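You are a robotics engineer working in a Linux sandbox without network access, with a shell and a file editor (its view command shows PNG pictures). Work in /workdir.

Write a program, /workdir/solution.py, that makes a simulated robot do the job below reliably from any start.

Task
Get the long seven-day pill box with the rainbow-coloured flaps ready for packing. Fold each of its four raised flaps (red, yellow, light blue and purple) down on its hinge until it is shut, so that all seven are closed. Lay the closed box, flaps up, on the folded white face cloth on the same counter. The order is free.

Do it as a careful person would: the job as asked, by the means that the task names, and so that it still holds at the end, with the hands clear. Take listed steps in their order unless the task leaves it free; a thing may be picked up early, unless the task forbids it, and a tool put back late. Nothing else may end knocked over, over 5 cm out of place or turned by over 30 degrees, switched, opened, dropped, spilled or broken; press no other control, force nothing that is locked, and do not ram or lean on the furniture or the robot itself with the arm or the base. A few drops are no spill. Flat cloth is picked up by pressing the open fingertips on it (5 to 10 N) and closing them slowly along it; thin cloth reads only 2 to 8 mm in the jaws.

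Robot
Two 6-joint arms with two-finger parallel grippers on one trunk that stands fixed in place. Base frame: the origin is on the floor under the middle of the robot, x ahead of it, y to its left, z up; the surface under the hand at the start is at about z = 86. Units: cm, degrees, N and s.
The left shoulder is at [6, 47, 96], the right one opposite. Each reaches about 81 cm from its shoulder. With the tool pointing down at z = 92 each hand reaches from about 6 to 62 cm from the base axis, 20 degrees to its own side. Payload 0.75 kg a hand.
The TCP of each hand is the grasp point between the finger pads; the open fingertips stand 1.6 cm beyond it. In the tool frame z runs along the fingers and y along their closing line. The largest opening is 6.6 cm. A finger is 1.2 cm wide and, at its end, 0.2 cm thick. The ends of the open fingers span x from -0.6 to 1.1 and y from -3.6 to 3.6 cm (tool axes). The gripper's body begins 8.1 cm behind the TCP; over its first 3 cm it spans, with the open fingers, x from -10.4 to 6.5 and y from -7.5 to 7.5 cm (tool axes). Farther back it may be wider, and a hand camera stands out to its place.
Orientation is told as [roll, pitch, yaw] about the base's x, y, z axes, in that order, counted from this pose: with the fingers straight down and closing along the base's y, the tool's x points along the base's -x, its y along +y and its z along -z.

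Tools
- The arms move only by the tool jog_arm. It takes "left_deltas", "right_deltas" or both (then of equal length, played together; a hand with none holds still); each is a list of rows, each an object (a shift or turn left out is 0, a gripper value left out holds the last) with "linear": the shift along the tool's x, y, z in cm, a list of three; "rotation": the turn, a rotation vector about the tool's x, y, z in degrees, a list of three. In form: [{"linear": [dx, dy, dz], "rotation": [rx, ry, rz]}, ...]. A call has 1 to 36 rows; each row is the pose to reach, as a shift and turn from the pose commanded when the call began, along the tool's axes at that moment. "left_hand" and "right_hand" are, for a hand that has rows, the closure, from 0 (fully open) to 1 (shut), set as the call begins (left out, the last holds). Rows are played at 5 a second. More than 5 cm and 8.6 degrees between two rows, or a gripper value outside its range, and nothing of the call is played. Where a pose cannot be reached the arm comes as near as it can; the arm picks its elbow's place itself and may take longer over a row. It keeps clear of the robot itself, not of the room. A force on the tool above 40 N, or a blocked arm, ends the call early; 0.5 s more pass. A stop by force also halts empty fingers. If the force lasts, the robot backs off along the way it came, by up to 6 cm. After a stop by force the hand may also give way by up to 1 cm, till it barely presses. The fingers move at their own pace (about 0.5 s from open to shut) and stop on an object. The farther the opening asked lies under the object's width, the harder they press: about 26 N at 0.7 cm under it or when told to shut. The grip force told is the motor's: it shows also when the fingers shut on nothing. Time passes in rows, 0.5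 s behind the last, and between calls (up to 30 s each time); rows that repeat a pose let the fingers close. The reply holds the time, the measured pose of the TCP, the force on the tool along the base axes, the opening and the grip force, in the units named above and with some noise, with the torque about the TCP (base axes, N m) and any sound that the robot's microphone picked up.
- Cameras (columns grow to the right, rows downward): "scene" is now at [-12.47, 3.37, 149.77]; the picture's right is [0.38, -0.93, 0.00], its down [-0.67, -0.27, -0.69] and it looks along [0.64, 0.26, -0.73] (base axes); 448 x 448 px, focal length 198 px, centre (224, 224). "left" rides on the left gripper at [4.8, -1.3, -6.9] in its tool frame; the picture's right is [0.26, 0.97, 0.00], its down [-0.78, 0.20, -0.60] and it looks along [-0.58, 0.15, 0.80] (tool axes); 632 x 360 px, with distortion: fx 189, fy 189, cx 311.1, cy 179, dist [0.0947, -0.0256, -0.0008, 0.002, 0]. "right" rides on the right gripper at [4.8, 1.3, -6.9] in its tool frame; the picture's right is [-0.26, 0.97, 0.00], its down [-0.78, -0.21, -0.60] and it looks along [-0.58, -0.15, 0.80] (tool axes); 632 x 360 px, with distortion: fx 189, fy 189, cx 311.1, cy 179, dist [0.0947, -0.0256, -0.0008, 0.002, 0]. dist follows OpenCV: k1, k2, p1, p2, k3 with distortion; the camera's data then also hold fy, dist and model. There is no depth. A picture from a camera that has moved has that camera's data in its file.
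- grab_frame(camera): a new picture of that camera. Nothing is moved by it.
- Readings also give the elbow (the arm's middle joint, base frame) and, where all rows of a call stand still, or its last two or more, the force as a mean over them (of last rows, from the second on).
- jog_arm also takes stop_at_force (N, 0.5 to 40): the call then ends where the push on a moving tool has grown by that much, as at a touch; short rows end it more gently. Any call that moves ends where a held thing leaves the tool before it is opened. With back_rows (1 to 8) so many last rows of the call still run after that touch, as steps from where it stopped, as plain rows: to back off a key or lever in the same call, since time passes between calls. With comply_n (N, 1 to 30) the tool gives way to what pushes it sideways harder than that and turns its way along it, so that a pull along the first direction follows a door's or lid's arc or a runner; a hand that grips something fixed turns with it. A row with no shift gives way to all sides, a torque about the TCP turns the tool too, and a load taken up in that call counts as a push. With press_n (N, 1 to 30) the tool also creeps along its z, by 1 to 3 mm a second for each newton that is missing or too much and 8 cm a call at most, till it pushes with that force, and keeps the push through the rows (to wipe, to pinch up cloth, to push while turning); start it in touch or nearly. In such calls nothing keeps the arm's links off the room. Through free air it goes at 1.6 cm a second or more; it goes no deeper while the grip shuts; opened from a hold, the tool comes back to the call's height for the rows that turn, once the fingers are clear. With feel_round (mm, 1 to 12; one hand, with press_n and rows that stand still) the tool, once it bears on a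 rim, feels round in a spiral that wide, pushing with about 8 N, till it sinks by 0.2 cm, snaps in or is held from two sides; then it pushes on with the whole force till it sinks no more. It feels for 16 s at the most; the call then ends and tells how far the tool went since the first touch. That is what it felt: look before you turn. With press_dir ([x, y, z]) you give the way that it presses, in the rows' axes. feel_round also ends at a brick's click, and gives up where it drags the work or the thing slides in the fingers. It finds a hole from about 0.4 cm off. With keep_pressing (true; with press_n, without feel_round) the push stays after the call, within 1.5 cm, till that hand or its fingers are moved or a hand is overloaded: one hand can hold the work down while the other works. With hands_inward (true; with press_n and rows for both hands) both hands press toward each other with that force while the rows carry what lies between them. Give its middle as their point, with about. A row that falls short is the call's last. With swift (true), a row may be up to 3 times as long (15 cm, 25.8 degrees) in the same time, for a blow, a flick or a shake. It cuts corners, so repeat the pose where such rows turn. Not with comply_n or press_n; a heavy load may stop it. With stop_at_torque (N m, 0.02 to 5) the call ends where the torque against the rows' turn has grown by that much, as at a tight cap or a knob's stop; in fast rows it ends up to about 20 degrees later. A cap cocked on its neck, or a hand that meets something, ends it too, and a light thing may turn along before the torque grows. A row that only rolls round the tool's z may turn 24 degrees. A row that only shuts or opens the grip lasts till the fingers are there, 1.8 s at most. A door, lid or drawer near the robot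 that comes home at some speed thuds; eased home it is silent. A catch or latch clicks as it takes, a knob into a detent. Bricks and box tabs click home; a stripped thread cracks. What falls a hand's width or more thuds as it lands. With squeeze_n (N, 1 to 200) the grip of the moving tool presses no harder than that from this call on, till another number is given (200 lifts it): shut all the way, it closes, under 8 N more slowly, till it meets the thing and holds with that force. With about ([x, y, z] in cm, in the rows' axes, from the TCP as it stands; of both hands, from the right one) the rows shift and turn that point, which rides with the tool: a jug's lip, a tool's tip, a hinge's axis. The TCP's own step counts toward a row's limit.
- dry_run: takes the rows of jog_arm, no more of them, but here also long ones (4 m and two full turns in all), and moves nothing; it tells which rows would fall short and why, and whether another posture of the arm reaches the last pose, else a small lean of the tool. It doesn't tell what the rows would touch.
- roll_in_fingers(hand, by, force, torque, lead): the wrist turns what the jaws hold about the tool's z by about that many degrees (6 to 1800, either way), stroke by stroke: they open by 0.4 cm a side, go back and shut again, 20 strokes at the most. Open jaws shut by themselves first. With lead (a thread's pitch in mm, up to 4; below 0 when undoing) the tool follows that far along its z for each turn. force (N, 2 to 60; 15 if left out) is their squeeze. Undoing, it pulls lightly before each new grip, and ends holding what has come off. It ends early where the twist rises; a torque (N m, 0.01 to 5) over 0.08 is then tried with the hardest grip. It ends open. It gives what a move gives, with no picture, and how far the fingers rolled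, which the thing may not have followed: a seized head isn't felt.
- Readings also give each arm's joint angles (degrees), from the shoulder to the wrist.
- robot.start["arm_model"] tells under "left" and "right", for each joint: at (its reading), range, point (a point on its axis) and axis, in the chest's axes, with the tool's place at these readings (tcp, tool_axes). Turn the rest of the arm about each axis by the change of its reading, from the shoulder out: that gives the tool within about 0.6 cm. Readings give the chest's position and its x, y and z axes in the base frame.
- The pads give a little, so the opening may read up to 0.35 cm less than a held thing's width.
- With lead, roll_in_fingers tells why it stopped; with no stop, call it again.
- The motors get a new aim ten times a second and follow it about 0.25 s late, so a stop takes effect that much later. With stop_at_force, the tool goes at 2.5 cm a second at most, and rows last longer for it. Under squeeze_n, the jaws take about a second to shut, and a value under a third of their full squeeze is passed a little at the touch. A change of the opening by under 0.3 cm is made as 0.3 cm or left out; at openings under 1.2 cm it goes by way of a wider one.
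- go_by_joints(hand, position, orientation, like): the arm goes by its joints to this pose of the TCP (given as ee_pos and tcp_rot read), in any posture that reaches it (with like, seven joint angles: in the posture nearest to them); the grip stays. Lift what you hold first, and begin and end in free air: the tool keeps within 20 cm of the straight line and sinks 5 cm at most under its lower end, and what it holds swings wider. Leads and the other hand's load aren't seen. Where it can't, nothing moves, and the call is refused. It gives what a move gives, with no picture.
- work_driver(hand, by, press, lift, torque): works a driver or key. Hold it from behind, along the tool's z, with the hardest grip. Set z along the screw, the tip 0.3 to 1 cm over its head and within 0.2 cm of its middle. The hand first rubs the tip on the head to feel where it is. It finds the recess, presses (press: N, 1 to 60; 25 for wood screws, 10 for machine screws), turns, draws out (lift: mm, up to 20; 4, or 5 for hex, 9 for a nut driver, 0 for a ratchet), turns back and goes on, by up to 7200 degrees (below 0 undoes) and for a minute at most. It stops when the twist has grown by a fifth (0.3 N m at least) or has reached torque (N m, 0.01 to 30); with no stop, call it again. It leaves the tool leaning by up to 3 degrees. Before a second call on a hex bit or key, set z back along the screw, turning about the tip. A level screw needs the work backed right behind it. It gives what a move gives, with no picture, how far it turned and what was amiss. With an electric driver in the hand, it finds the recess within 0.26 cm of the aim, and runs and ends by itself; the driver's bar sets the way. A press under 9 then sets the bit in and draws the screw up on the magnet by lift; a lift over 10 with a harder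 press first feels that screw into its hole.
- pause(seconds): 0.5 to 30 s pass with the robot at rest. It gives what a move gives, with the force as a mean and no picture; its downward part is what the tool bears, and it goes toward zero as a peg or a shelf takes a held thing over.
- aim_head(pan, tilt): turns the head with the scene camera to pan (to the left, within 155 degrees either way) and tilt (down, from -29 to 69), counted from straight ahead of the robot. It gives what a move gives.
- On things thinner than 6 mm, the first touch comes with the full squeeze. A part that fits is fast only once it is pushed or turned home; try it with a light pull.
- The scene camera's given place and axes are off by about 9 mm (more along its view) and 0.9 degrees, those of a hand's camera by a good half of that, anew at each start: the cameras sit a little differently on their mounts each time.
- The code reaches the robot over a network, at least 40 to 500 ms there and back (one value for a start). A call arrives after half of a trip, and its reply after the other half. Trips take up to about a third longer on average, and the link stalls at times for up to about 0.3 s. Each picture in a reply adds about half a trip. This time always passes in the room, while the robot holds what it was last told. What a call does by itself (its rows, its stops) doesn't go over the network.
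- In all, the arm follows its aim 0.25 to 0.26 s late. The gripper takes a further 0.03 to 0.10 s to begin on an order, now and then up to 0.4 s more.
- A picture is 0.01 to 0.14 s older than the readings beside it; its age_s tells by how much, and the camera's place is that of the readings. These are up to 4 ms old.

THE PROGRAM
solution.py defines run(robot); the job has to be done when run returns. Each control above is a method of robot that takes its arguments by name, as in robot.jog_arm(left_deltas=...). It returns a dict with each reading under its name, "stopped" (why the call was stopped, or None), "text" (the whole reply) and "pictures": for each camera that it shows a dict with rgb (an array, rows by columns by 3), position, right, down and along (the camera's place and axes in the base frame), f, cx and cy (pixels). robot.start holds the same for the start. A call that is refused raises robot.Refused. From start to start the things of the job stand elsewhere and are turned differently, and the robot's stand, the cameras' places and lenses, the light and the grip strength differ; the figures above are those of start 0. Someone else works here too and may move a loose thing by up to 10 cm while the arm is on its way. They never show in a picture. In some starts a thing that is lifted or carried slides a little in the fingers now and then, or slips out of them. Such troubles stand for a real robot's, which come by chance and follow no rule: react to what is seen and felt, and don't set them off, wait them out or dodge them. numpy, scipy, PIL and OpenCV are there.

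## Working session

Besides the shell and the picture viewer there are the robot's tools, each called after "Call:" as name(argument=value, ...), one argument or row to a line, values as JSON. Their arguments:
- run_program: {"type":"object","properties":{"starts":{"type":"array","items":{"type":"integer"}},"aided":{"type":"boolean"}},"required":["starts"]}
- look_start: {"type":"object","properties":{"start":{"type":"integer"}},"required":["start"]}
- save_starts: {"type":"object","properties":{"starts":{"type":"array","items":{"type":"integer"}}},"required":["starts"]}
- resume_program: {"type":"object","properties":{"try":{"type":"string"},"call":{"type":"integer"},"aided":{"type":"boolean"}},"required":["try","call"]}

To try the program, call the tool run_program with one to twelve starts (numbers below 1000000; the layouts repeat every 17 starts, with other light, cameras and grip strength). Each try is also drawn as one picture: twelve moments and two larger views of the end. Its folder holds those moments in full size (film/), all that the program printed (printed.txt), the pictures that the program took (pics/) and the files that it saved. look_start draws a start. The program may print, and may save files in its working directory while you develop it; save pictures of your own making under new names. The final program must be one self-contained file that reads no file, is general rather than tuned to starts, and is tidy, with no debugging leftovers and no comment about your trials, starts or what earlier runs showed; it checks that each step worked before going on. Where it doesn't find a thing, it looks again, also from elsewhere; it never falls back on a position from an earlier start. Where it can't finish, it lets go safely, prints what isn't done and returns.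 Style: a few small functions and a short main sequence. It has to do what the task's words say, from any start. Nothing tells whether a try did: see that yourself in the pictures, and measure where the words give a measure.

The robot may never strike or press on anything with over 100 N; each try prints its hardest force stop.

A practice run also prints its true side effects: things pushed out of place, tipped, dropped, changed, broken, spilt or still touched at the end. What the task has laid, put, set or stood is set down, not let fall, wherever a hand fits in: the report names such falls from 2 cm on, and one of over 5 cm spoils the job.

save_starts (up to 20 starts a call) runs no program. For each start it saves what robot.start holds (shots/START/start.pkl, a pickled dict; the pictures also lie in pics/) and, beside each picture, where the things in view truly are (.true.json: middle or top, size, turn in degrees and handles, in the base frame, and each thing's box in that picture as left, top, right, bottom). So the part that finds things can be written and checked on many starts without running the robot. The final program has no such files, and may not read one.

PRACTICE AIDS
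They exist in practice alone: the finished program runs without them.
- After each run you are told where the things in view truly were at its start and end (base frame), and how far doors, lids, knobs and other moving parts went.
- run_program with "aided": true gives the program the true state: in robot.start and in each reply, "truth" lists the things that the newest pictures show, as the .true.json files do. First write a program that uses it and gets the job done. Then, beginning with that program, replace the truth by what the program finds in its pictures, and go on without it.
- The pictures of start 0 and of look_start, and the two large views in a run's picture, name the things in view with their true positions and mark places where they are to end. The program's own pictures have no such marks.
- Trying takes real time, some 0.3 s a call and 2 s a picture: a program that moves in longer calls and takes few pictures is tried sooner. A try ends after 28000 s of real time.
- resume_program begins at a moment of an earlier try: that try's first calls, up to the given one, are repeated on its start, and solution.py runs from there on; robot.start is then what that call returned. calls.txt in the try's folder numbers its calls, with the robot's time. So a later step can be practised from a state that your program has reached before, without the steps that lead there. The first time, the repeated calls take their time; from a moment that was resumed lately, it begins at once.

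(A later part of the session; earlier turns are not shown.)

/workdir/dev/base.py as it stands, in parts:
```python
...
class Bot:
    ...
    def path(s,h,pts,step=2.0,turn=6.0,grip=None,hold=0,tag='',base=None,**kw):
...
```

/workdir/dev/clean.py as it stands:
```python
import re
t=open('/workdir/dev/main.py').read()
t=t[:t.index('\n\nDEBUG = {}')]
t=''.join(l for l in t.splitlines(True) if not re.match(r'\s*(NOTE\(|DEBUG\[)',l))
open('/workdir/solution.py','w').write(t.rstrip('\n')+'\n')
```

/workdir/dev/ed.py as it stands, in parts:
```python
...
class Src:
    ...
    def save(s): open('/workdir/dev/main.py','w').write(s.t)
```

Call:
run_program(
  starts=[8503,8507,8506,8516],
)

```text
start 8503: the program ran to its end; ended at 246 s after 116 calls; force stops 0; side effects: none; picture: runs/016_start8503/film.png
truly, at the start (base frame, cm): Monday lid of the pill box middle [47.8, -17.3, 90.5], turned to 100.0 degrees (shut 0.0, open 125.0); Friday lid of the pill box middle [37.5, -15.6, 90.5], turned to 100.0 degrees (shut 0.0, open 125.0); Sunday lid of the pill box middle [32.4, -14.7, 90.5], turned to 100.0 degrees (shut 0.0, open 125.0); pill box middle [40.5, -13.5, 87.1], turned 170.0 degrees; face cloth middle [40.0, 23.6, 86.6], its own corners [[27.9, 29.6, 86.3], [28.0, 29.2, 86.9], [52.0, 29.0, 86.9], [51.9, 29.4, 86.3]], 52% lying open; electric toothbrush button middle [50.6, -30.5, 97.6], slid to -0.0 (shut 0.0, open 0.3); Saturday lid of the pill box middle [35.4, -12.5, 88.4], turned to -0.0 degrees (shut 0.0, open 125.0); Thursday lid of the pill box middle [40.5, -13.4, 88.4], turned to -0.0 degrees (shut 0.0, open 125.0); electric toothbrush middle [52.0, -30.5, 96.7], turned -90.0 degrees; vitamin tablet middle [38.2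, -33.5, 86.8], turned -90.0 degrees; Tuesday lid of the pill box middle [45.6, -14.3, 88.4], turned to -0.0 degrees (shut 0.0, open 125.0); vitamin tablet middle [40.3, -34.7, 86.8], turned -90.0 degrees; tablet dish middle [39.0, -34.7, 86.8], turned -90.0 degrees; vitamin tablet middle [38.2, -35.9, 86.8], turned -90.0 degrees; kettle switch middle [57.3, 7.7, 89.8], turned to 0.0 degrees (shut 0.0, open 14.0); face cleansing brush middle [51.0, -46.5, 87.5], turned -90.0 degrees
truly, at the end (base frame, cm): Monday lid of the pill box middle [47.9, 23.8, 89.4], turned to -0.0 degrees (shut 0.0, open 125.0); Wednesday lid of the pill box middle [42.7, 24.1, 89.4], turned to -0.0 degrees (shut 0.0, open 125.0); Friday lid of the pill box middle [37.5, 24.4, 89.4], turned to -0.0 degrees (shut 0.0, open 125.0); Sunday lid of the pill box middle [32.3, 24.6, 89.4], turned to -0.0 degrees (shut 0.0, open 125.0); pill box middle [40.1, 24.1, 88.1], turned 177.0 degrees; face cloth middle [40.0, 23.6, 86.5], its own corners [[27.9, 29.7, 86.3], [28.0, 29.3, 86.9], [52.0, 29.0, 86.9], [51.9, 29.4, 86.3]], 52% lying open; Saturday lid of the pill box middle [34.9, 24.5, 89.4], turned to -0.0 degrees (shut 0.0, open 125.0); vitamin tablet middle [38.2, -35.9, 86.8], turned -90.0 degrees; vitamin tablet middle [38.2, -33.5, 86.8], turned -90.0 degrees; tablet dish middle [39.0, -34.7, 86.8], turned -90.0 degrees; vitamin tablet middle [40.3, -34.7, 86.8], turned -90.0 degrees; Thursday lid of the pill box middle [40.1, 24.2, 89.4], turned to -0.0 degrees (shut 0.0, open 125.0); hot towel cabinet door middle [49.7, 42.9, 105.9], turned to 0.0 degrees (shut 0.0, open 110.0); electric toothbrush button middle [50.6, -30.5, 97.6], slid to -0.0 (shut 0.0, open 0.3); Tuesday lid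 of the pill box middle [45.3, 24.0, 89.4], turned to -0.0 degrees (shut 0.0, open 125.0); face cleansing brush button middle [51.0, -43.5, 89.3], slid to -0.0 (shut 0.0, open 0.3)
truly, parts that move: Monday lid of the pill box turns from 0 (shut) to 125 (open) degrees: 100 at the start, -0 to 100.2 on the way, -0 at the end; Friday lid of the pill box turns from 0 (shut) to 125 (open) degrees: 100 at the start, -0 to 100 on the way, -0 at the end; Sunday lid of the pill box turns from 0 (shut) to 125 (open) degrees: 100 at the start, -0 to 100 on the way, -0 at the end; electric toothbrush button slides from 0 (shut) to 3 (open) mm: -0 at the start, -0 to -0 on the way, -0 at the end; Saturday lid of the pill box turns from 0 (shut) to 125 (open) degrees: -0 at the start, -0 to 0.2 on the way, -0 at the end; Thursday lid of the pill box turns from 0 (shut) to 125 (open) degrees: -0 at the start, -0 to -0 on the way, -0 at the end; Tuesday lid of the pill box turns from 0 (shut) to 125 (open) degrees: -0 at the start, -0 to -0 on the way, -0 at the end; kettle switch turns from 0 (shut) to 14 (open) degrees: 0 at the start, 0 to 0 on the way, 0 at the end
Looking again, as the box is not where the head saw it.
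All seven flaps are shut and the box lies on the cloth.

start 8507: the program ran to its end; ended at 243 s after 115 calls; force stops 0; side effects: none; picture: runs/016_start8507/film.png
truly, at the start (base frame, cm): Monday lid of the pill box middle [23.0, -30.2, 90.5], turned to 100.0 degrees (shut 0.0, open 125.0); Wednesday lid of the pill box middle [28.2, -29.5, 90.5], turned to 100.0 degrees (shut 0.0, open 125.0); Friday lid of the pill box middle [33.3, -28.8, 90.5], turned to 100.0 degrees (shut 0.0, open 125.0); Sunday lid of the pill box middle [38.5, -28.2, 90.5], turned to 100.0 degrees (shut 0.0, open 125.0); pill box middle [31.1, -31.7, 87.1], turned 7.0 degrees; face cloth middle [35.0, 18.6, 86.6], its own corners [[22.8, 24.7, 86.3], [22.9, 24.3, 86.9], [47.0, 24.0, 86.9], [46.9, 24.5, 86.3]], 52% lying open; Tuesday lid of the pill box middle [26.0, -32.5, 88.4], turned to -0.0 degrees (shut 0.0, open 125.0); electric toothbrush button middle [45.6, -35.5, 97.6], slid to -0.0 (shut 0.0, open 0.3); Thursday lid of the pill box middle [31.1, -31.8, 88.4], turned to -0.0 degrees (shut 0.0, open 125.0); kettle switch middle [52.3, 2.8, 89.8], turned to 0.0 degrees (shut 0.0, open 14.0); vitamin tablet middle [33.2, -42.9, 86.8], turned -90.0 degrees; Saturday lid of the pill box middle [36.3, -31.1, 88.4], turned to -0.0 degrees (shut 0.0, open 125.0); vitamin tablet middle [33.2, -45.3, 86.8], turned -90.0 degrees; tablet dish middle [34.0, -44.1, 86.8], turned -90.0 degrees; vitamin tablet middle [35.3, -44.1, 86.8], turned -90.0 degrees; electric toothbrush middle [47.0, -35.5, 96.7], turned -90.0 degrees
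truly, at the end (base frame, cm): Monday lid of the pill box middle [28.2, 18.6, 89.4], turned to -0.0 degrees (shut 0.0, open 125.0); Wednesday lid of the pill box middle [33.4, 18.8, 89.4], turned to -0.0 degrees (shut 0.0, open 125.0); Friday lid of the pill box middle [38.6, 19.0, 89.4], turned to -0.0 degrees (shut 0.0, open 125.0); Sunday lid of the pill box middle [43.8, 19.1, 89.4], turned to -0.0 degrees (shut 0.0, open 125.0); pill box middle [36.0, 19.0, 88.1], turned 2.0 degrees; face cloth middle [36.6, 18.8, 86.6], its own corners [[24.2, 24.4, 86.3], [24.3, 24.0, 86.9], [48.3, 24.6, 86.9], [48.3, 25.1, 86.3]], 52% lying open; vitamin tablet middle [33.2, -42.9, 86.8], turned -90.0 degrees; vitamin tablet middle [33.2, -45.3, 86.8], turned -90.0 degrees; tablet dish middle [34.0, -44.1, 86.8], turned -90.0 degrees; vitamin tablet middle [35.3, -44.1, 86.8], turned -90.0 degrees; hot towel cabinet door middle [44.7, 37.9, 105.9], turned to 0.0 degrees (shut 0.0, open 110.0); electric toothbrush button middle [45.6, -35.5, 97.6], slid to -0.0 (shut 0.0, open 0.3); Tuesday lid of the pill box middle [30.8, 18.7, 89.4], turned to -0.0 degrees (shut 0.0, open 125.0); electric toothbrush middle [47.0, -35.5, 96.7], turned -90.0 degrees; Thursday lid of the pill box middle [36.0, 18.9, 89.4], turned to -0.0 degrees (shut 0.0, open 125.0); face cleansing brush button middle [46.0, -48.5, 89.3], slid to -0.0 (shut 0.0, open 0.3)
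truly, parts that move: Monday lid of the pill box turns from 0 (shut) to 125 (open) degrees: 100 at the start, -0 to 100 on the way, -0 at the end; Wednesday lid of the pill box turns from 0 (shut) to 125 (open) degrees: 100 at the start, -0 to 100 on the way, -0 at the end; Friday lid of the pill box turns from 0 (shut) to 125 (open) degrees: 100 at the start, -0 to 100 on the way, -0 at the end; Sunday lid of the pill box turns from 0 (shut) to 125 (open) degrees: 100 at the start, -0 to 100 on the way, -0 at the end; Tuesday lid of the pill box turns from 0 (shut) to 125 (open) degrees: -0 at the start, -0 to -0 on the way, -0 at the end; electric toothbrush button slides from 0 (shut) to 3 (open) mm: -0 at the start, -0 to -0 on the way, -0 at the end; Thursday lid of the pill box turns from 0 (shut) to 125 (open) degrees: -0 at the start, -0 to -0 on the way, -0 at the end; kettle switch turns from 0 (shut) to 14 (open) degrees: 0 at the start, 0 to 0 on the way, 0 at the end
Looking again, as the box is not where the head saw it.
All seven flaps are shut and the box lies on the cloth.

start 8506: the program ran to its end; ended at 212 s after 101 calls; force stops 0; side effects: none; picture: runs/016_start8506/film.png
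truly, at the start (base frame, cm): Monday lid of the pill box middle [38.8, -2.8, 90.5], turned to 100.0 degrees (shut 0.0, open 125.0); Wednesday lid of the pill box middle [38.8, 2.4, 90.5], turned to 100.0 degrees (shut 0.0, open 125.0); Friday lid of the pill box middle [38.7, 7.6, 90.5], turned to 100.0 degrees (shut 0.0, open 125.0); Sunday lid of the pill box middle [38.7, 12.8, 90.5], turned to 100.0 degrees (shut 0.0, open 125.0); pill box middle [41.3, 5.0, 87.1], turned 90.0 degrees; face cloth middle [40.0, 23.6, 86.6], its own corners [[27.8, 29.7, 86.3], [27.9, 29.3, 86.9], [52.0, 29.0, 86.9], [51.9, 29.5, 86.3]], 52% lying open; Tuesday lid of the pill box middle [41.4, -0.2, 88.4], turned to -0.0 degrees (shut 0.0, open 125.0); vitamin tablet middle [42.6, -19.3, 86.8], turned -90.0 degrees; Thursday lid of the pill box middle [41.4, 5.0, 88.4], turned to -0.0 degrees (shut 0.0, open 125.0); tablet dish middle [43.4, -20.5, 86.8], turned -90.0 degrees; vitamin tablet middle [42.6, -21.7, 86.8], turned -90.0 degrees; vitamin tablet middle [44.7, -20.5, 86.8], turned -90.0 degrees; hot towel cabinet switch middle [49.8, 28.0, 89.4], turned to -7.0 degrees (shut -7.0, open 7.0); Saturday lid of the pill box middle [41.4, 10.2, 88.4], turned to -0.0 degrees (shut 0.0, open 125.0); hot towel cabinet door middle [49.7, 42.9, 105.9], turned to 0.0 degrees (shut 0.0, open 110.0); electric toothbrush middle [52.0, -30.5, 96.7], turned -90.0 degrees
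truly, at the end (base frame, cm): Monday lid of the pill box middle [47.0, 22.7, 89.4], turned to -0.0 degrees (shut 0.0, open 125.0); Wednesday lid of the pill box middle [41.8, 23.1, 89.4], turned to -0.0 degrees (shut 0.0, open 125.0); Friday lid of the pill box middle [36.6, 23.5, 89.4], turned to -0.0 degrees (shut 0.0, open 125.0); Sunday lid of the pill box middle [31.4, 23.9, 89.5], turned to -0.0 degrees (shut 0.0, open 125.0); pill box middle [39.2, 23.2, 88.1], turned 176.0 degrees; face cloth middle [41.3, 23.2, 86.5], its own corners [[29.2, 29.3, 86.3], [29.3, 28.9, 86.9], [53.3, 28.5, 86.9], [53.2, 29.0, 86.3]], 52% lying open; Saturday lid of the pill box middle [34.0, 23.7, 89.5], turned to -0.0 degrees (shut 0.0, open 125.0); Thursday lid of the pill box middle [39.2, 23.3, 89.4], turned to -0.0 degrees (shut 0.0, open 125.0); hot towel cabinet door middle [49.7, 42.9, 105.9], turned to 0.0 degrees (shut 0.0, open 110.0); electric toothbrush button middle [50.6, -30.5, 97.6], slid to -0.0 (shut 0.0, open 0.3); Tuesday lid of the pill box middle [44.4, 22.9, 89.4], turned to -0.0 degrees (shut 0.0, open 125.0); vitamin tablet middle [42.6, -21.7, 86.8], turned -90.0 degrees; vitamin tablet middle [42.6, -19.3, 86.8], turned -90.0 degrees; tablet dish middle [43.4, -20.5, 86.8], turned -90.0 degrees; face cleansing brush button middle [51.0, -43.5, 89.3], slid to -0.0 (shut 0.0, open 0.3); electric toothbrush middle [52.0, -30.5, 96.7], turned -90.0 degrees
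truly, parts that move: Monday lid of the pill box turns from 0 (shut) to 125 (open) degrees: 100 at the start, -0 to 100 on the way, -0 at the end; Wednesday lid of the pill box turns from 0 (shut) to 125 (open) degrees: 100 at the start, -0 to 100 on the way, -0 at the end; Friday lid of the pill box turns from 0 (shut) to 125 (open) degrees: 100 at the start, -0 to 100 on the way, -0 at the end; Sunday lid of the pill box turns from 0 (shut) to 125 (open) degrees: 100 at the start, -0 to 100 on the way, -0 at the end; Tuesday lid of the pill box turns from 0 (shut) to 125 (open) degrees: -0 at the start, -0 to -0 on the way, -0 at the end; Thursday lid of the pill box turns from 0 (shut) to 125 (open) degrees: -0 at the start, -0 to -0 on the way, -0 at the end; hot towel cabinet switch turns from -7 (shut) to 7 (open) degrees: -7 at the start, -7 to -7 on the way, -7 at the end; Saturday lid of the pill box turns from 0 (shut) to 125 (open) degrees: -0 at the start, -0 to -0 on the way, -0 at the end
Looking again, as the box is not where the head saw it.
Looking again, as the box is not where the head saw it.
All seven flaps are shut and the box lies on the cloth.

start 8516: the program ran to its end; ended at 271 s after 121 calls; force stops 0; side effects: none; picture: runs/016_start8516/film.png
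truly, at the start (base frame, cm): Monday lid of the pill box middle [44.3, -15.2, 90.5], turned to 100.0 degrees (shut 0.0, open 125.0); Wednesday lid of the pill box middle [39.3, -13.9, 90.5], turned to 100.0 degrees (shut 0.0, open 125.0); Friday lid of the pill box middle [34.3, -12.6, 90.5], turned to 100.0 degrees (shut 0.0, open 125.0); pill box middle [37.4, -10.8, 87.1], turned 166.0 degrees; face cloth middle [35.0, 18.6, 86.6], its own corners [[22.9, 24.7, 86.3], [23.0, 24.2, 86.9], [47.0, 24.0, 86.9], [46.9, 24.4, 86.3]], 52% lying open; electric toothbrush middle [47.0, -35.5, 96.7], turned -90.0 degrees; vitamin tablet middle [39.3, -25.5, 86.8], turned -90.0 degrees; vitamin tablet middle [37.2, -26.7, 86.8], turned -90.0 degrees; vitamin tablet middle [37.2, -24.3, 86.8], turned -90.0 degrees; tablet dish middle [38.0, -25.5, 86.8], turned -90.0 degrees; Tuesday lid of the pill box middle [42.5, -12.0, 88.4], turned to -0.0 degrees (shut 0.0, open 125.0); Thursday lid of the pill box middle [37.4, -10.7, 88.4], turned to -0.0 degrees (shut 0.0, open 125.0); Saturday lid of the pill box middle [32.4, -9.4, 88.4], turned to -0.0 degrees (shut 0.0, open 125.0); kettle switch middle [52.3, 2.7, 89.8], turned to 0.0 degrees (shut 0.0, open 14.0); kettle lid middle [62.1, 7.9, 107.5], turned to -0.0 degrees (shut 0.0, open 82.0); face cleansing brush button middle [46.0, -48.5, 89.3], slid to -0.0 (shut 0.0, open 0.3)
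truly, at the end (base frame, cm): Monday lid of the pill box middle [42.3, 17.5, 89.4], turned to -0.0 degrees (shut 0.0, open 125.0); Wednesday lid of the pill box middle [37.1, 17.9, 89.4], turned to -0.0 degrees (shut 0.0, open 125.0); Friday lid of the pill box middle [31.9, 18.2, 89.4], turned to -0.0 degrees (shut 0.0, open 125.0); Sunday lid of the pill box middle [26.7, 18.6, 89.4], turned to -0.0 degrees (shut 0.0, open 125.0); pill box middle [34.5, 17.9, 88.1], turned 176.0 degrees; face cloth middle [35.0, 18.8, 86.5], its own corners [[23.0, 25.2, 86.3], [23.1, 24.8, 86.9], [47.1, 23.9, 86.9], [47.0, 24.4, 86.3]], 52% lying open; hot towel cabinet door middle [44.7, 37.9, 105.9], turned to 0.0 degrees (shut 0.0, open 110.0); Saturday lid of the pill box middle [29.3, 18.4, 89.4], turned to -0.0 degrees (shut 0.0, open 125.0); electric toothbrush button middle [45.6, -35.5, 97.6], slid to -0.0 (shut 0.0, open 0.3); vitamin tablet middle [37.2, -26.7, 86.8], turned -90.0 degrees; vitamin tablet middle [37.2, -24.3, 86.8], turned -90.0 degrees; tablet dish middle [38.0, -25.5, 86.8], turned -90.0 degrees; Thursday lid of the pill box middle [34.5, 18.0, 89.4], turned to -0.0 degrees (shut 0.0, open 125.0); vitamin tablet middle [39.3, -25.5, 86.8], turned -90.0 degrees; electric toothbrush middle [47.0, -35.5, 96.7], turned -90.0 degrees; face cleansing brush button middle [46.0, -48.5, 89.3], slid to -0.0 (shut 0.0, open 0.3)
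truly, parts that move: Monday lid of the pill box turns from 0 (shut) to 125 (open) degrees: 100 at the start, -0 to 100 on the way, -0 at the end; Wednesday lid of the pill box turns from 0 (shut) to 125 (open) degrees: 100 at the start, -0 to 100 on the way, -0 at the end; Friday lid of the pill box turns from 0 (shut) to 125 (open) degrees: 100 at the start, -0 to 100 on the way, -0 at the end; Tuesday lid of the pill box turns from 0 (shut) to 125 (open) degrees: -0 at the start, -0 to -0 on the way, -0 at the end; Thursday lid of the pill box turns from 0 (shut) to 125 (open) degrees: -0 at the start, -0 to -0 on the way, -0 at the end; Saturday lid of the pill box turns from 0 (shut) to 125 (open) degrees: -0 at the start, -0 to 0.1 on the way, -0 at the end; kettle switch turns from 0 (shut) to 14 (open) degrees: 0 at the start, 0 to 0 on the way, 0 at the end; kettle lid turns from 0 (shut) to 82 (open) degrees: -0 at the start, -0 to -0 on the way, -0 at the end
Looking again, as the box is not where the head saw it.
All seven flaps are shut and the box lies on the cloth.
```

```bash
cd /workdir && python dev/clean.py && for s in 8506 8507; do echo == $s; grep -v '^pressed' runs/016_start$s/notes.txt | tail -16 | cut -c1-150; done; cat dev/t21.py; tail -22 runs/016_start8506/calls.txt | tr '\n' ';'
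```

```text
== 8506
inspect (37.6,1.4,86.6|-185) [102.   0.   0.   0.   0.   0.   0.] [413 413] 4.2 [2.9 1.5]
inspect (37.6,1.1,86.3|-185) [0. 0. 0. 0. 0. 0. 0.] [492 492] 4.4 [3.3 2.6]
survey (37.5,1.5,86.0|-180) (39.0,23.5,87.0|1) 4.2 1.9 [ 0.3 -0.4  0. ]
FAKE (37.5,10.5,86.0|-180) (39.0,23.5,87.0|1)
plan left G(-180,20,2.6) G(-179,20,2.6) (38.0,23.5,87.0|1)
inspect (38.3,2.4,85.5|-178) [ 0.  0.  0.  0.  0. nan nan] [ 29 361] 3.7 [-2.5  2.4]
SETBACK the box is not where the head saw it
survey (38.0,2.5,86.0|-181) (39.5,25.0,87.0|-1) 4.2 2.0 [0.8 0.9 0. ]
plan left G(-181,20,2.6) G(-181,20,2.6) (38.5,25.0,87.0|-1)
inspect (38.1,2.2,85.7|-179) [0. 0. 0. 0. 0. 0. 0.] [384 384] 4.1 [-1.6  3.3]
inspect (38.0,2.3,85.7|-178) [nan  0.  0.  0.  0.  0.  0.] [433 433] 3.4 [-0.7  2.4]
gripped 86.0 [  35.4    2.3   86.5    0.    20.  -178.4] [-0.1  0.1 -0.2 -0.9 -0.6 -0.1] 4.2 14.1
carried [-0.1 -0.  -0.9 -1.6 -1.4 -0.4] 4.2
set [ 0.5 -0.3  0.1  0.  -0.2 -0.1] 4.2 [ 1.4 -3.   7. ]
inspect (39.1,24.4,86.6|-181) [0. 0. 0. 0. 0. 0. 0.] [451 451] 4.3 [-1.4  2.5]
survey (39.0,24.5,87.0|-184) (41.5,24.5,87.0|1) 4.1 1.8 [0.8 0.6 0. ]
== 8507
plan left G(-185,20,2.6) G(-181,20,2.6) (28.0,16.5,87.0|-1)
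inspect (33.0,-0.5,86.1|-6) [0. 0. 0. 0. 0. 0. 0.] [456 456] 4.0 [ 1.8 -1.3]
inspect (33.1,-0.5,86.1|-6) [ 0.  0.  0.  0.  0.  0. nan] [390 390] 3.2 [ 1.  -1.2]
gripped 86.0 [  30.5   -0.4   86.9    0.    20.  -185.8] [ 0.   0.2 -0.3 -0.4 -0.1 -0.1] 4.3 11.3
carried [-0.   0.1 -1.1 -1.8 -0.8 -0.7] 4.4
set [-0.2 -0.2 -0.2  0.1  0.1 -0.3] 4.4 [-0.8 -3.5  9.9]
inspect (25.9,14.5,87.1|-2) [0. 0. 0. 0. 0. 0. 0.] [439 439] 4.3 [ 2.1 -4.8]
survey (24.5,13.0,87.0|0) (35.0,17.5,87.0|1) 4.2 1.8 [-0.3 -1.5  0. ]
plan left G(-180,20,2.6) G(-179,20,2.6) (34.0,17.5,87.0|1)
inspect (26.1,14.6,86.9|-2) [ 0.  0.  0.  0.  0. nan nan] [345 345] 3.3 [ 1.1 -3.7]
inspect (26.3,14.4,86.9|-2) [ 0.  0.  0.  0.  0. nan nan] [452 452] 2.9 [ 3.  -4.4]
gripped 87.9 [  23.6   14.4   87.9    0.    20.  -182.2] [-0.  -0.  -0.   0.   0.   0.2] 4.5 12.4
carried [-0.3  0.1 -1.2 -2.  -1.  -0.6] 4.5
set [ 0.4 -0.4  0.2 -0.3 -0.3  0. ] 4.5 [-3.1  0.4  9.8]
inspect (36.2,19.1,87.3|0) [0. 0. 0. 0. 0. 0. 0.] [500 500] 4.2 [ 1.7 -1.1]
survey (36.5,19.0,87.0|1) (37.0,19.0,87.0|2) 4.0 2.1 [1.3 0.1 0. ]
import pickle, sys, numpy as np
sys.path.insert(0,'dev')
from main import *
np.set_printoptions(precision=1, suppress=True, linewidth=200)
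def trace(run, side, lo, hi, show=True):
    log = pickle.load(open(f'runs/{run}/log.pkl','rb'))
    r=log[0][2]; p=np.array(r[side+'_ee_pos'],float); R=tool_axes(np.r_[p,r[side+'_tcp_rot']]); out=[]
    for i,(n,kw,r) in enumerate(log):
        if n=='go_by_joints' and kw['hand']==side:
            p=np.array(kw['position']); R=tool_axes(np.zeros(6))
        elif n=='jog_arm' and side+'_deltas' in kw:
            row=kw[side+'_deltas'][-1]
            p=p+R@row['linear']; R=R@Rotation.from_rotvec(row['rotation'],degrees=True).as_matrix()
        else: continue
        m=np.array(r[side+'_ee_pos']); Rm=tool_axes(np.r_[m,r[side+'_tcp_rot']])
        e=Rotation.from_matrix(Rm@R.T).as_rotvec(degrees=True)
        out.append((i,m-p,e))
        if show and lo<=i<=hi: print(i,n[:3],len(kw.get(side+'_deltas',[])),r['clock'],'cmd',p,'err',m-p,e,np.array(r[side+'_wrist_force']),np.array(r[side+'_joint angles']))
        if r.get('stopped'): p,R=m,Rm
    return out
if __name__=='__main__': trace(sys.argv[1],sys.argv[2],int(sys.argv[3]),int(sys.argv[4]))
80 178.2 s jog_arm;81 179.0 s jog_arm;82 179.8 s jog_arm;83 181.0 s jog_arm;84 181.8 s jog_arm;85 182.7 s jog_arm;86 185.5 s jog_arm;87 187.3 s jog_arm;88 191.1 s jog_arm;89 192.1 s jog_arm;90 193.3 s jog_arm;91 194.1 s jog_arm;92 195.3 s jog_arm;93 197.3 s jog_arm;94 199.5 s jog_arm;95 200.5 s jog_arm;96 200.6 s grab_frame;97 208.3 s jog_arm;98 210.3 s jog_arm;99 211.1 s go_by_joints;100 212.2 s aim_head;101 212.3 s grab_frame;
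```

```bash
cd /workdir && python dev/t21.py 016_start8506 left 78 95; echo; python dev/t21.py 016_start8507 left 93 110; python - <<'E'
from PIL import Image
import glob
W=Image.new('RGB',(632*2,360))
for i,s in enumerate((8506,8507)):
    p=sorted(glob.glob(f'/workdir/runs/016_start{s}/pics/*left.png'))[-1]
    W.paste(Image.open(p),(632*i,0))
W.save('/tmp/m.png')
E
```

```text
78 jog 1 175.1 cmd [34.6  1.4 91.4] err [-0.1  0.1 -0.2] [ 0.5  0.6 -0.1] [ 0.8 -3.8  6.1] [  64.5   33.9    0.    70.6  -19.2   68.8 -108.4]
80 jog 1 178.2 cmd [34.5  2.3 90.5] err [-0.1  0.2 -1.2] [ 1.4  0.9 -0. ] [  5.7 -13.1   2.3] [  64.1   33.9    0.    74.4  -19.7   66.1 -107.5]
81 jog 1 179.0 cmd [34.7  2.1 91.6] err [-0.3  0.5 -1.9] [2.  1.1 0. ] [-5.9  9.5 -6.1] [  64.1   33.9    0.    73.5  -19.6   67.7 -107.9]
82 jog 1 179.8 cmd [34.8  1.8 91.7] err [-0.2  0.5 -1.2] [1.5 0.8 0.2] [-7.7 16.  -5.2] [  64.1   33.9    0.    72.1  -19.5   68.5 -108. ]
83 jog 3 181.0 cmd [34.5  2.3 87.7] err [-0.1  0.1 -0.2] [0.3 0.5 0.1] [ 2.7 -5.2  8.2] [  64.1   34.7    0.    76.9  -20.4   62.  -105.5]
84 jog 1 181.8 cmd [34.6  2.2 87.9] err [-0.2  0.3 -0.5] [0.4 0.4 0.1] [-8.9 18.5  2.3] [  64.1   34.7    0.    77.   -20.5   62.  -105.5]
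85 jog 1 182.7 cmd [34.7  2.  88.2] err [-0.2  0.4 -0.7] [0.7 0.6 0.1] [-10.3  20.1   0.4] [  64.2   35.     0.    76.2  -20.4   62.7 -105.8]
86 jog 6 185.5 cmd [34.7  2.  88.2] err [-0.2  0.3 -0.7] [0.8 0.6 0.2] [-3.6  5.7  2.5] [  64.2   35.2    0.    76.   -20.4   62.9 -105.9]
87 jog 6 187.3 cmd [34.5  2.3 92.3] err [-0.3  0.5 -3. ] [2.9 1.7 0.3] [-1.4  2.9 -9.4] [  64.1   34.4    0.    73.7  -19.5   68.  -107.8]
88 jog 16 191.1 cmd [33.1 24.8 92.3] err [-0.1 -0.1 -0.9] [1.5 1.4 0.1] [  9. -12.  -1.] [  47.7   -1.5    0.   123.4  -19.8   47.8 -121.5]
89 jog 2 192.1 cmd [33.1 24.8 90.7] err [-0.  -0.2  0.1] [0.3 0.5 0. ] [ 2.1 -3.5  6.7] [  47.7   -1.3    0.   124.8  -20.5   44.8 -120.3]
90 jog 3 193.3 cmd [35.1 24.8 89.5] err [-0.5  0.2 -0.3] [0.8 1.  0.2] [-10.4   9.4   1.6] [  45.1    2.1    0.   124.1  -20.6   42.2 -122. ]
91 jog 1 194.1 cmd [35.6 24.5 89.8] err [-0.5  0.1 -0.4] [0.7 0.8 0. ] [-10.3   8.7  -1.9] [  44.8    2.8    0.   122.8  -20.4   42.5 -122.7]
92 jog 3 195.3 cmd [35.6 24.5 88.7] err [-0. -0.  0.] [ 0.   0.2 -0.1] [ 1.4 -3.   7. ] [  44.4    3.9    0.   122.9  -21.    40.4 -122.2]
93 jog 6 197.3 cmd [35.6 24.5 88.7] err [-0. -0. -0.] [ 0.1  0.3 -0.1] [ 1.7 -3.3  6.6] [  44.4    4.     0.   123.   -21.    40.3 -122.2]
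94 jog 8 199.5 cmd [35.1 24.8 99.4] err [-0.2  0.2 -1.7] [1.6 1.9 0. ] [ -1.8   0.6 -10.3] [  44.7   -4.7    0.   113.6  -15.8   59.7 -129.9]
95 jog 2 200.5 cmd [34.9 24.8 99. ] err [-0.1 -0.  -0.9] [0.8 1.5 0. ] [ 10.  -10.3   3.1] [  49.2   -8.2    0.   119.6  -27.3   52.6 -118.3]

94 jog 6 210.2 cmd [22.7 15.4 92.6] err [-0.1 -0.   0.1] [0.  0.4 0.1] [ 0.5 -2.6  7.6] [ 72.5   1.2   0.  117.4 -22.3  56.7 -97.9]
95 jog 1 211.0 cmd [22.7 15.4 92.6] err [-0.1 -0.1  0.1] [0.  0.4 0.1] [ 0.1 -3.6  7. ] [ 72.5   1.3   0.  117.4 -22.4  56.7 -97.8]
97 jog 1 214.0 cmd [22.8 14.4 91.7] err [-0.1  0.6 -0.4] [1.  0.7 0.4] [-4.  12.9 -0.2] [ 72.6   3.7   0.  117.2 -22.7  55.6 -97. ]
98 jog 1 214.8 cmd [22.9 13.8 92.1] err [-0.   0.5 -0.4] [0.5 0.3 0.1] [-2.9 13.7 -2. ] [ 72.7   4.3   0.  115.7 -22.8  55.8 -97.2]
99 jog 3 215.9 cmd [22.8 14.4 89.1] err [ 0.  -0.   0.1] [0.  0.2 0.1] [ 1.3 -2.1  6.3] [ 72.7   6.4   0.  118.5 -24.3  50.8 -94.6]
100 jog 6 218.7 cmd [22.8 14.4 89.1] err [-0. -0. -0.] [-0.  -0.   0.2] [-0.1  0.3  2.9] [ 72.9   6.6   0.  118.6 -24.7  50.8 -94.1]
101 jog 6 220.4 cmd [22.8 14.4 93.7] err [-0.2  0.5 -1.7] [2.4 0.8 0.2] [ -0.5   0.1 -10.2] [ 72.9   3.8   0.  115.4 -22.3  58.5 -98.2]
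102 jog 7 222.4 cmd [30.2 19.  93.7] err [-0.2  0.1 -1.2] [1.9 1.  0.1] [ 2.9 -6.8 -2.5] [  58.7    2.4    0.   116.3  -21.4   54.9 -109.2]
103 jog 4 223.8 cmd [30.2 19.  91.1] err [-0.1 -0.1  0. ] [0.3 0.1 0. ] [ 0.7 -1.5  6.2] [  58.5    3.2    0.   118.5  -22.6   50.5 -107.3]
104 jog 3 224.9 cmd [32.2 19.  89.9] err [-0.5  0.4 -0.4] [0.9 0.7 0.2] [-8.5 10.5  0.6] [  55.8    6.1    0.   118.2  -22.7   47.9 -109. ]
105 jog 1 225.7 cmd [32.7 18.6 90.3] err [-0.4  0.3 -0.5] [ 0.7  0.4 -0. ] [-8.7 11.8 -2.3] [  55.3    6.9    0.   116.4  -22.6   48.4 -110. ]
106 jog 3 226.9 cmd [32.7 18.6 89.2] err [-0.2  0.   0. ] [0.3 0.3 0.1] [-3.1  0.4  9.8] [  55.3    7.8    0.   116.4  -22.9   47.1 -109.2]
107 jog 6 228.8 cmd [32.7 18.6 89.2] err [-0.2 -0.  -0.2] [0.2 0.2 0.1] [-4.8  4.5  2.1] [  55.3    8.1    0.   116.6  -23.1   46.5 -109. ]
108 jog 8 231.0 cmd [32.2 19.  99.8] err [-0.1  0.3 -1.7] [2.2 1.4 0.4] [ 1.  -0.5 -9.4] [  55.4    0.3    0.   107.2  -18.4   65.  -116.9]
109 jog 2 231.9 cmd [32. 19. 99.] err [-0.  -0.1 -1.2] [1.5 1.5 0.4] [  7.7 -13.    1.3] [  60.2   -1.6    0.   112.6  -30.1   59.5 -105.4]
```

View /tmp/m.png

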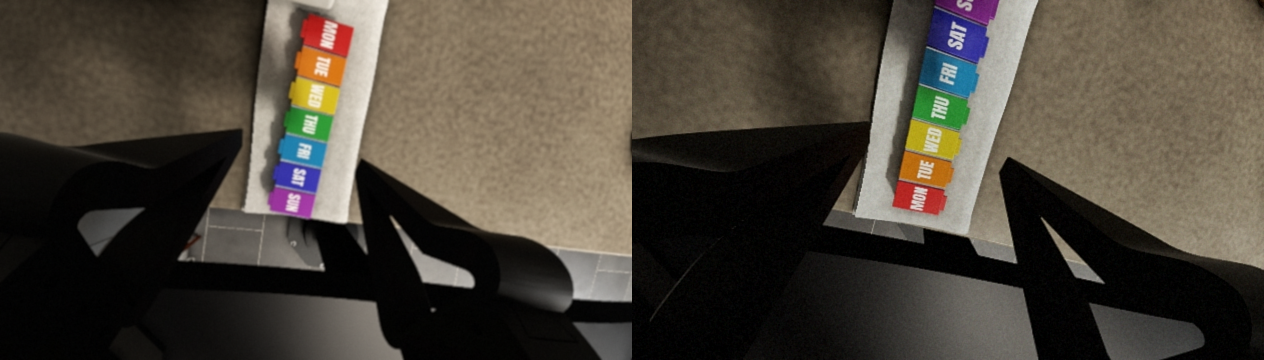

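```bash
cd /workdir && python dev/clean.py && cp solution.py dev/solution_v3.py; grep -nE 'NOTE|DEBUG|open\(|pickle|STATE|VARIANTS' solution.py; awk 'length>120' solution.py; python - <<'E'
import ast,re
t=open('/workdir/solution.py').read(); tree=ast.parse(t)
names=[n.name for n in ast.walk(tree) if isinstance(n,(ast.FunctionDef,ast.ClassDef))]+[x.id for n in tree.body if isinstance(n,ast.Assign) for tg in n.targets for x in ast.walk(tg) if isinstance(x,ast.Name)]
print('unused:',[n for n in names if len(re.findall(r'\b'+n+r'\b',t))<2])
import sys; sys.path.insert(0,'/workdir'); import solution; print('imports ok')
E
diff dev/solution_v2.py solution.py; tail -26 solution.py
```

```text
unused: ['run']
imports ok
286c286
<         self.robot, self.shift = robot, np.zeros(3)
---
>         self.robot, self.shift, self.disputed = robot, np.zeros(3), None
288a289
>         """A new view. It settles a disputed sighting: what still differs is the camera's error, not a move."""
290c291,296
<         return View(self.robot.grab_frame(camera='scene')['pictures']['scene'], self.shift)
---
>         picture = self.robot.grab_frame(camera='scene')['pictures']['scene']
>         seen, self.disputed = self.disputed, None
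>         box = seen and find_box(View(picture), seen.centre[2])
>         if box and alike(seen, box, 6, 15):
>             self.shift = (seen.centre - box.centre) * [1, 1, 0]
>         return View(picture, self.shift)
294,296d299
<         miss = (seen.centre - box.centre) * [1, 1, 0]
<         if np.linalg.norm(miss) < 6:
<             self.shift = self.shift + miss
297a301
>             self.disputed = seen
298a303,304
>         miss = (seen.centre - box.centre) * [1, 1, 0]
>         self.shift = self.shift + miss
507c513
<     seen, _ = inspect(arm, scene.box, grip_pose(scene.box, take, HOVER, 0.7), within=6)
---
>     seen, _ = inspect(arm, scene.box, grip_pose(scene.box, take, HOVER, 0.7), within=np.inf)
539c545
<     seen, angles = inspect_flaps(arm, box, 2.0 * ahead, within=6)
---
>     seen, angles = inspect_flaps(arm, box, 2.0 * ahead, within=np.inf)


def run(robot):
    head, arms = Head(robot), [Arm(robot, 'left'), Arm(robot, 'right')]
    shut = laid = False
    for _ in range(ROUNDS):
        try:
            box, cloth, clutter = scene = survey(head, arms)
            laid = laid and lies_on(box, cloth)
            if laid:
                print('All seven flaps are shut and the box lies on the cloth.')
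                return
            to_cloth = shut and plan_carry(arms, box, [Place(cloth.centre - [SHORT_OF_MIDDLE, 0, 0], cloth.yaw)])
            if to_cloth:
                laid = shut = lay_on_cloth(head, scene, to_cloth)
            elif shut or not any(alike(box, spot, 2, 12) for spot in free_spots(clutter, 0)):
                bring_to_front(head, arms, scene)
            else:
                fold_flaps(head, arms, box)
                shut = True
        except (Setback, robot.Refused) as why:
            print(f'Looking again, as {why}.')
    for arm in arms:
        with suppress(Setback, robot.Refused):
            arm.park(PARKED_Y)
    print(f"Not done: {'' if shut else 'shutting the flaps and '}laying the box on the cloth.")
```

Call:
run_program(
  starts=[90210,271001,333444,404040,512345,626262,700123,818181,909091,987654,135792,246813],
)

```text
start 90210: the program ran to its end; ended at 175 s after 87 calls; force stops 0; side effects: none; picture: runs/017_start90210/film.png
truly, at the start (base frame, cm): Sunday lid of the pill box middle [36.1, -0.5, 90.5], turned to 100.0 degrees (shut 0.0, open 125.0); pill box middle [42.3, 4.8, 87.1], turned -158.0 degrees; face cloth middle [35.0, 23.6, 86.6], its own corners [[22.8, 29.7, 86.3], [22.9, 29.3, 86.9], [47.0, 29.0, 86.9], [46.9, 29.5, 86.3]], 52% lying open; Saturday lid of the pill box middle [37.5, 2.9, 88.4], turned to -0.0 degrees (shut 0.0, open 125.0); vitamin tablet middle [39.9, -19.3, 86.8], turned -90.0 degrees; Thursday lid of the pill box middle [42.3, 4.9, 88.4], turned to -0.0 degrees (shut 0.0, open 125.0); tablet dish middle [40.7, -20.5, 86.8], turned -90.0 degrees; vitamin tablet middle [42.0, -20.5, 86.8], turned -90.0 degrees; vitamin tablet middle [39.9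, -21.7, 86.8], turned -90.0 degrees; hot towel cabinet switch middle [44.8, 28.0, 89.4], turned to -7.0 degrees (shut -7.0, open 7.0); Tuesday lid of the pill box middle [47.1, 6.9, 88.4], turned to -0.0 degrees (shut 0.0, open 125.0); hot towel cabinet door middle [44.7, 42.9, 105.9], turned to 0.0 degrees (shut 0.0, open 110.0); aroma diffuser power button middle [56.5, -7.5, 88.0], slid to -0.0 (shut 0.0, open 0.3); electric toothbrush middle [47.0, -30.5, 96.7], turned -90.0 degrees; kettle switch middle [52.3, 7.8, 89.8], turned to 0.0 degrees (shut 0.0, open 14.0); aroma diffuser lid middle [63.0, -7.5, 95.6], turned to -0.0 degrees (shut 0.0, open 100.0)
truly, at the end (base frame, cm): Monday lid of the pill box middle [42.4, 22.2, 89.4], turned to -0.0 degrees (shut 0.0, open 125.0); Wednesday lid of the pill box middle [37.2, 22.5, 89.4], turned to -0.0 degrees (shut 0.0, open 125.0); Friday lid of the pill box middle [32.0, 22.9, 89.4], turned to -0.0 degrees (shut 0.0, open 125.0); Sunday lid of the pill box middle [26.8, 23.2, 89.4], turned to -0.0 degrees (shut 0.0, open 125.0); pill box middle [34.6, 22.6, 88.1], turned 176.0 degrees; face cloth middle [35.0, 23.6, 86.5], its own corners [[22.8, 29.7, 86.3], [22.9, 29.2, 86.9], [47.0, 29.0, 86.9], [46.9, 29.5, 86.3]], 52% lying open; Saturday lid of the pill box middle [29.4, 23.0, 89.4], turned to -0.0 degrees (shut 0.0, open 125.0); hot towel cabinet door middle [44.7, 42.9, 105.9], turned to 0.0 degrees (shut 0.0, open 110.0); Thursday lid of the pill box middle [34.6, 22.7, 89.4], turned to -0.0 degrees (shut 0.0, open 125.0); electric toothbrush button middle [45.6, -30.5, 97.6], slid to -0.0 (shut 0.0, open 0.3); Tuesday lid of the pill box middle [39.8, 22.4, 89.4], turned to -0.0 degrees (shut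 0.0, open 125.0); electric toothbrush middle [47.0, -30.5, 96.7], turned -90.0 degrees; face cleansing brush button middle [46.0, -43.5, 89.3], slid to -0.0 (shut 0.0, open 0.3); hot towel cabinet switch middle [44.8, 28.0, 89.4], turned to -7.0 degrees (shut -7.0, open 7.0); face cleansing brush middle [46.0, -46.5, 87.5], turned -90.0 degrees; face brush head middle [46.0, -50.5, 89.9], turned to -0.0 degrees (shut 0.0, open 360.0)
truly, parts that move: Sunday lid of the pill box turns from 0 (shut) to 125 (open) degrees: 100 at the start, -0 to 100 on the way, -0 at the end; Saturday lid of the pill box turns from 0 (shut) to 125 (open) degrees: -0 at the start, -0 to 0.4 on the way, -0 at the end; Thursday lid of the pill box turns from 0 (shut) to 125 (open) degrees: -0 at the start, -0 to -0 on the way, -0 at the end; hot towel cabinet switch turns from -7 (shut) to 7 (open) degrees: -7 at the start, -7 to -7 on the way, -7 at the end; Tuesday lid of the pill box turns from 0 (shut) to 125 (open) degrees: -0 at the start, -0 to -0 on the way, -0 at the end; hot towel cabinet door turns from 0 (shut) to 110 (open) degrees: 0 at the start, 0 to 0 on the way, 0 at the end; aroma diffuser power button slides from 0 (shut) to 3 (open) mm: -0 at the start, -0 to -0 on the way, -0 at the end; kettle switch turns from 0 (shut) to 14 (open) degrees: 0 at the start, 0 to 0 on the way, 0 at the end
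All seven flaps are shut and the box lies on the cloth.

start 271001: the program ran to its end; ended at 181 s after 86 calls; force stops 0; side effects: none; picture: runs/017_start271001/film.png
truly, at the start (base frame, cm): Monday lid of the pill box middle [43.3, -0.7, 90.5], turned to 100.0 degrees (shut 0.0, open 125.0); Wednesday lid of the pill box middle [41.5, -5.6, 90.5], turned to 100.0 degrees (shut 0.0, open 125.0); Friday lid of the pill box middle [39.7, -10.4, 90.5], turned to 100.0 degrees (shut 0.0, open 125.0); Sunday lid of the pill box middle [37.9, -15.3, 90.5], turned to 100.0 degrees (shut 0.0, open 125.0); pill box middle [38.2, -7.1, 87.1], turned -111.0 degrees; face cloth middle [35.0, 18.6, 86.6], its own corners [[22.9, 24.7, 86.3], [23.0, 24.2, 86.9], [47.0, 24.0, 86.9], [46.9, 24.4, 86.3]], 52% lying open; hot towel cabinet switch middle [44.8, 23.0, 89.4], turned to -7.0 degrees (shut -7.0, open 7.0); Tuesday lid of the pill box middle [39.9, -2.2, 88.4], turned to -0.0 degrees (shut 0.0, open 125.0); Thursday lid of the pill box middle [38.1, -7.1, 88.4], turned to -0.0 degrees (shut 0.0, open 125.0); kettle switch middle [52.3, 2.7, 89.8], turned to 0.0 degrees (shut 0.0, open 14.0); Saturday lid of the pill box middle [36.3, -11.9, 88.4], turned to -0.0 degrees (shut 0.0, open 125.0); electric toothbrush button middle [45.6, -35.5, 97.6], slid to -0.0 (shut 0.0, open 0.3); hot towel cabinet door middle [44.7, 37.9, 105.9], turned to -0.0 degrees (shut 0.0, open 110.0); kettle lid middle [62.1, 7.9, 107.5], turned to -0.0 degrees (shut 0.0, open 82.0); electric toothbrush middle [47.0, -35.5, 96.7], turned -90.0 degrees; vitamin tablet middle [45.9, -24.3, 86.8], turned -90.0 degrees
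truly, at the end (base frame, cm): Monday lid of the pill box middle [26.1, 18.3, 89.4], turned to -0.0 degrees (shut 0.0, open 125.0); Wednesday lid of the pill box middle [31.3, 18.4, 89.4], turned to -0.0 degrees (shut 0.0, open 125.0); Friday lid of the pill box middle [36.5, 18.5, 89.4], turned to -0.0 degrees (shut 0.0, open 125.0); Sunday lid of the pill box middle [41.7, 18.6, 89.4], turned to -0.0 degrees (shut 0.0, open 125.0); pill box middle [33.9, 18.5, 88.1], turned 1.0 degrees; face cloth middle [35.0, 18.6, 86.5], its own corners [[22.9, 24.7, 86.3], [23.0, 24.2, 86.9], [47.0, 24.0, 86.9], [46.9, 24.4, 86.3]], 52% lying open; hot towel cabinet door middle [44.7, 37.9, 105.9], turned to -0.0 degrees (shut 0.0, open 110.0); Tuesday lid of the pill box middle [28.7, 18.3, 89.4], turned to -0.0 degrees (shut 0.0, open 125.0); electric toothbrush button middle [45.6, -35.5, 97.6], slid to -0.0 (shut 0.0, open 0.3); Thursday lid of the pill box middle [33.9, 18.5, 89.4], turned to -0.0 degrees (shut 0.0, open 125.0); electric toothbrush middle [47.0, -35.5, 96.7], turned -90.0 degrees; Saturday lid of the pill box middle [39.1, 18.6, 89.4], turned to -0.0 degrees (shut 0.0, open 125.0); face cleansing brush button middle [46.0, -48.5, 89.3], slid to -0.0 (shut 0.0, open 0.3); vitamin tablet middle [45.9, -26.7, 86.8], turned -90.0 degrees; vitamin tablet middle [45.9, -24.3, 86.8], turned -90.0 degrees; face cleansing brush middle [46.0, -51.5, 87.5], turned -90.0 degrees
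truly, parts that move: Monday lid of the pill box turns from 0 (shut) to 125 (open) degrees: 100 at the start, -0 to 100 on the way, -0 at the end; Wednesday lid of the pill box turns from 0 (shut) to 125 (open) degrees: 100 at the start, -0 to 100 on the way, -0 at the end; Friday lid of the pill box turns from 0 (shut) to 125 (open) degrees: 100 at the start, -0 to 100 on the way, -0 at the end; Sunday lid of the pill box turns from 0 (shut) to 125 (open) degrees: 100 at the start, -0 to 100 on the way, -0 at the end; hot towel cabinet switch turns from -7 (shut) to 7 (open) degrees: -7 at the start, -7 to -7 on the way, -7 at the end; Tuesday lid of the pill box turns from 0 (shut) to 125 (open) degrees: -0 at the start, -0 to -0 on the way, -0 at the end; Thursday lid of the pill box turns from 0 (shut) to 125 (open) degrees: -0 at the start, -0 to -0 on the way, -0 at the end; kettle switch turns from 0 (shut) to 14 (open) degrees: 0 at the start, 0 to 0 on the way, 0 at the end
All seven flaps are shut and the box lies on the cloth.

start 333444: the program ran to its end; ended at 173 s after 83 calls; force stops 0; side effects: none; picture: runs/017_start333444/film.png
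truly, at the start (base frame, cm): Monday lid of the pill box middle [38.8, -2.8, 90.5], turned to 100.0 degrees (shut 0.0, open 125.0); Wednesday lid of the pill box middle [38.8, 2.4, 90.5], turned to 100.0 degrees (shut 0.0, open 125.0); Friday lid of the pill box middle [38.7, 7.6, 90.5], turned to 100.0 degrees (shut 0.0, open 125.0); Sunday lid of the pill box middle [38.7, 12.8, 90.5], turned to 100.0 degrees (shut 0.0, open 125.0); pill box middle [41.3, 5.0, 87.1], turned 90.0 degrees; face cloth middle [40.0, 23.6, 86.6], its own corners [[27.9, 29.6, 86.3], [28.0, 29.2, 86.9], [52.0, 29.0, 86.9], [51.9, 29.4, 86.3]], 52% lying open; Tuesday lid of the pill box middle [41.4, -0.2, 88.4], turned to -0.0 degrees (shut 0.0, open 125.0); Thursday lid of the pill box middle [41.4, 5.0, 88.4], turned to -0.0 degrees (shut 0.0, open 125.0); vitamin tablet middle [42.6, -19.3, 86.8], turned -90.0 degrees; tablet dish middle [43.4, -20.5, 86.8], turned -90.0 degrees; Saturday lid of the pill box middle [41.4, 10.2, 88.4], turned to -0.0 degrees (shut 0.0, open 125.0); vitamin tablet middle [42.6, -21.7, 86.8], turned -90.0 degrees; vitamin tablet middle [44.7, -20.5, 86.8], turned -90.0 degrees; electric toothbrush button middle [50.6, -30.5, 97.6], slid to -0.0 (shut 0.0, open 0.3); kettle switch middle [57.3, 7.7, 89.8], turned to 0.0 degrees (shut 0.0, open 14.0); aroma diffuser power button middle [61.5, -7.5, 88.0], slid to -0.0 (shut 0.0, open 0.3)
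truly, at the end (base frame, cm): Monday lid of the pill box middle [47.8, 21.8, 89.4], turned to -0.0 degrees (shut 0.0, open 125.0); Wednesday lid of the pill box middle [42.6, 22.3, 89.4], turned to -0.0 degrees (shut 0.0, open 125.0); Friday lid of the pill box middle [37.4, 22.9, 89.4], turned to -0.0 degrees (shut 0.0, open 125.0); Sunday lid of the pill box middle [32.2, 23.4, 89.4], turned to -0.0 degrees (shut 0.0, open 125.0); pill box middle [40.0, 22.5, 88.1], turned 174.0 degrees; face cloth middle [40.0, 23.6, 86.5], its own corners [[27.9, 29.6, 86.3], [28.0, 29.2, 86.9], [52.0, 29.0, 86.9], [51.9, 29.4, 86.3]], 52% lying open; Saturday lid of the pill box middle [34.8, 23.2, 89.4], turned to -0.0 degrees (shut 0.0, open 125.0); Thursday lid of the pill box middle [40.0, 22.6, 89.4], turned to -0.0 degrees (shut 0.0, open 125.0); hot towel cabinet door middle [49.7, 42.9, 105.9], turned to 0.0 degrees (shut 0.0, open 110.0); electric toothbrush button middle [50.6, -30.5, 97.6], slid to -0.0 (shut 0.0, open 0.3); vitamin tablet middle [42.6, -21.7, 86.8], turned -90.0 degrees; Tuesday lid of the pill box middle [45.2, 22.1, 89.4], turned to -0.0 degrees (shut 0.0, open 125.0); vitamin tablet middle [42.6, -19.3, 86.8], turned -90.0 degrees; tablet dish middle [43.4, -20.5, 86.8], turned -90.0 degrees; face cleansing brush button middle [51.0, -43.5, 89.3], slid to -0.0 (shut 0.0, open 0.3); electric toothbrush middle [52.0, -30.5, 96.7], turned -90.0 degrees
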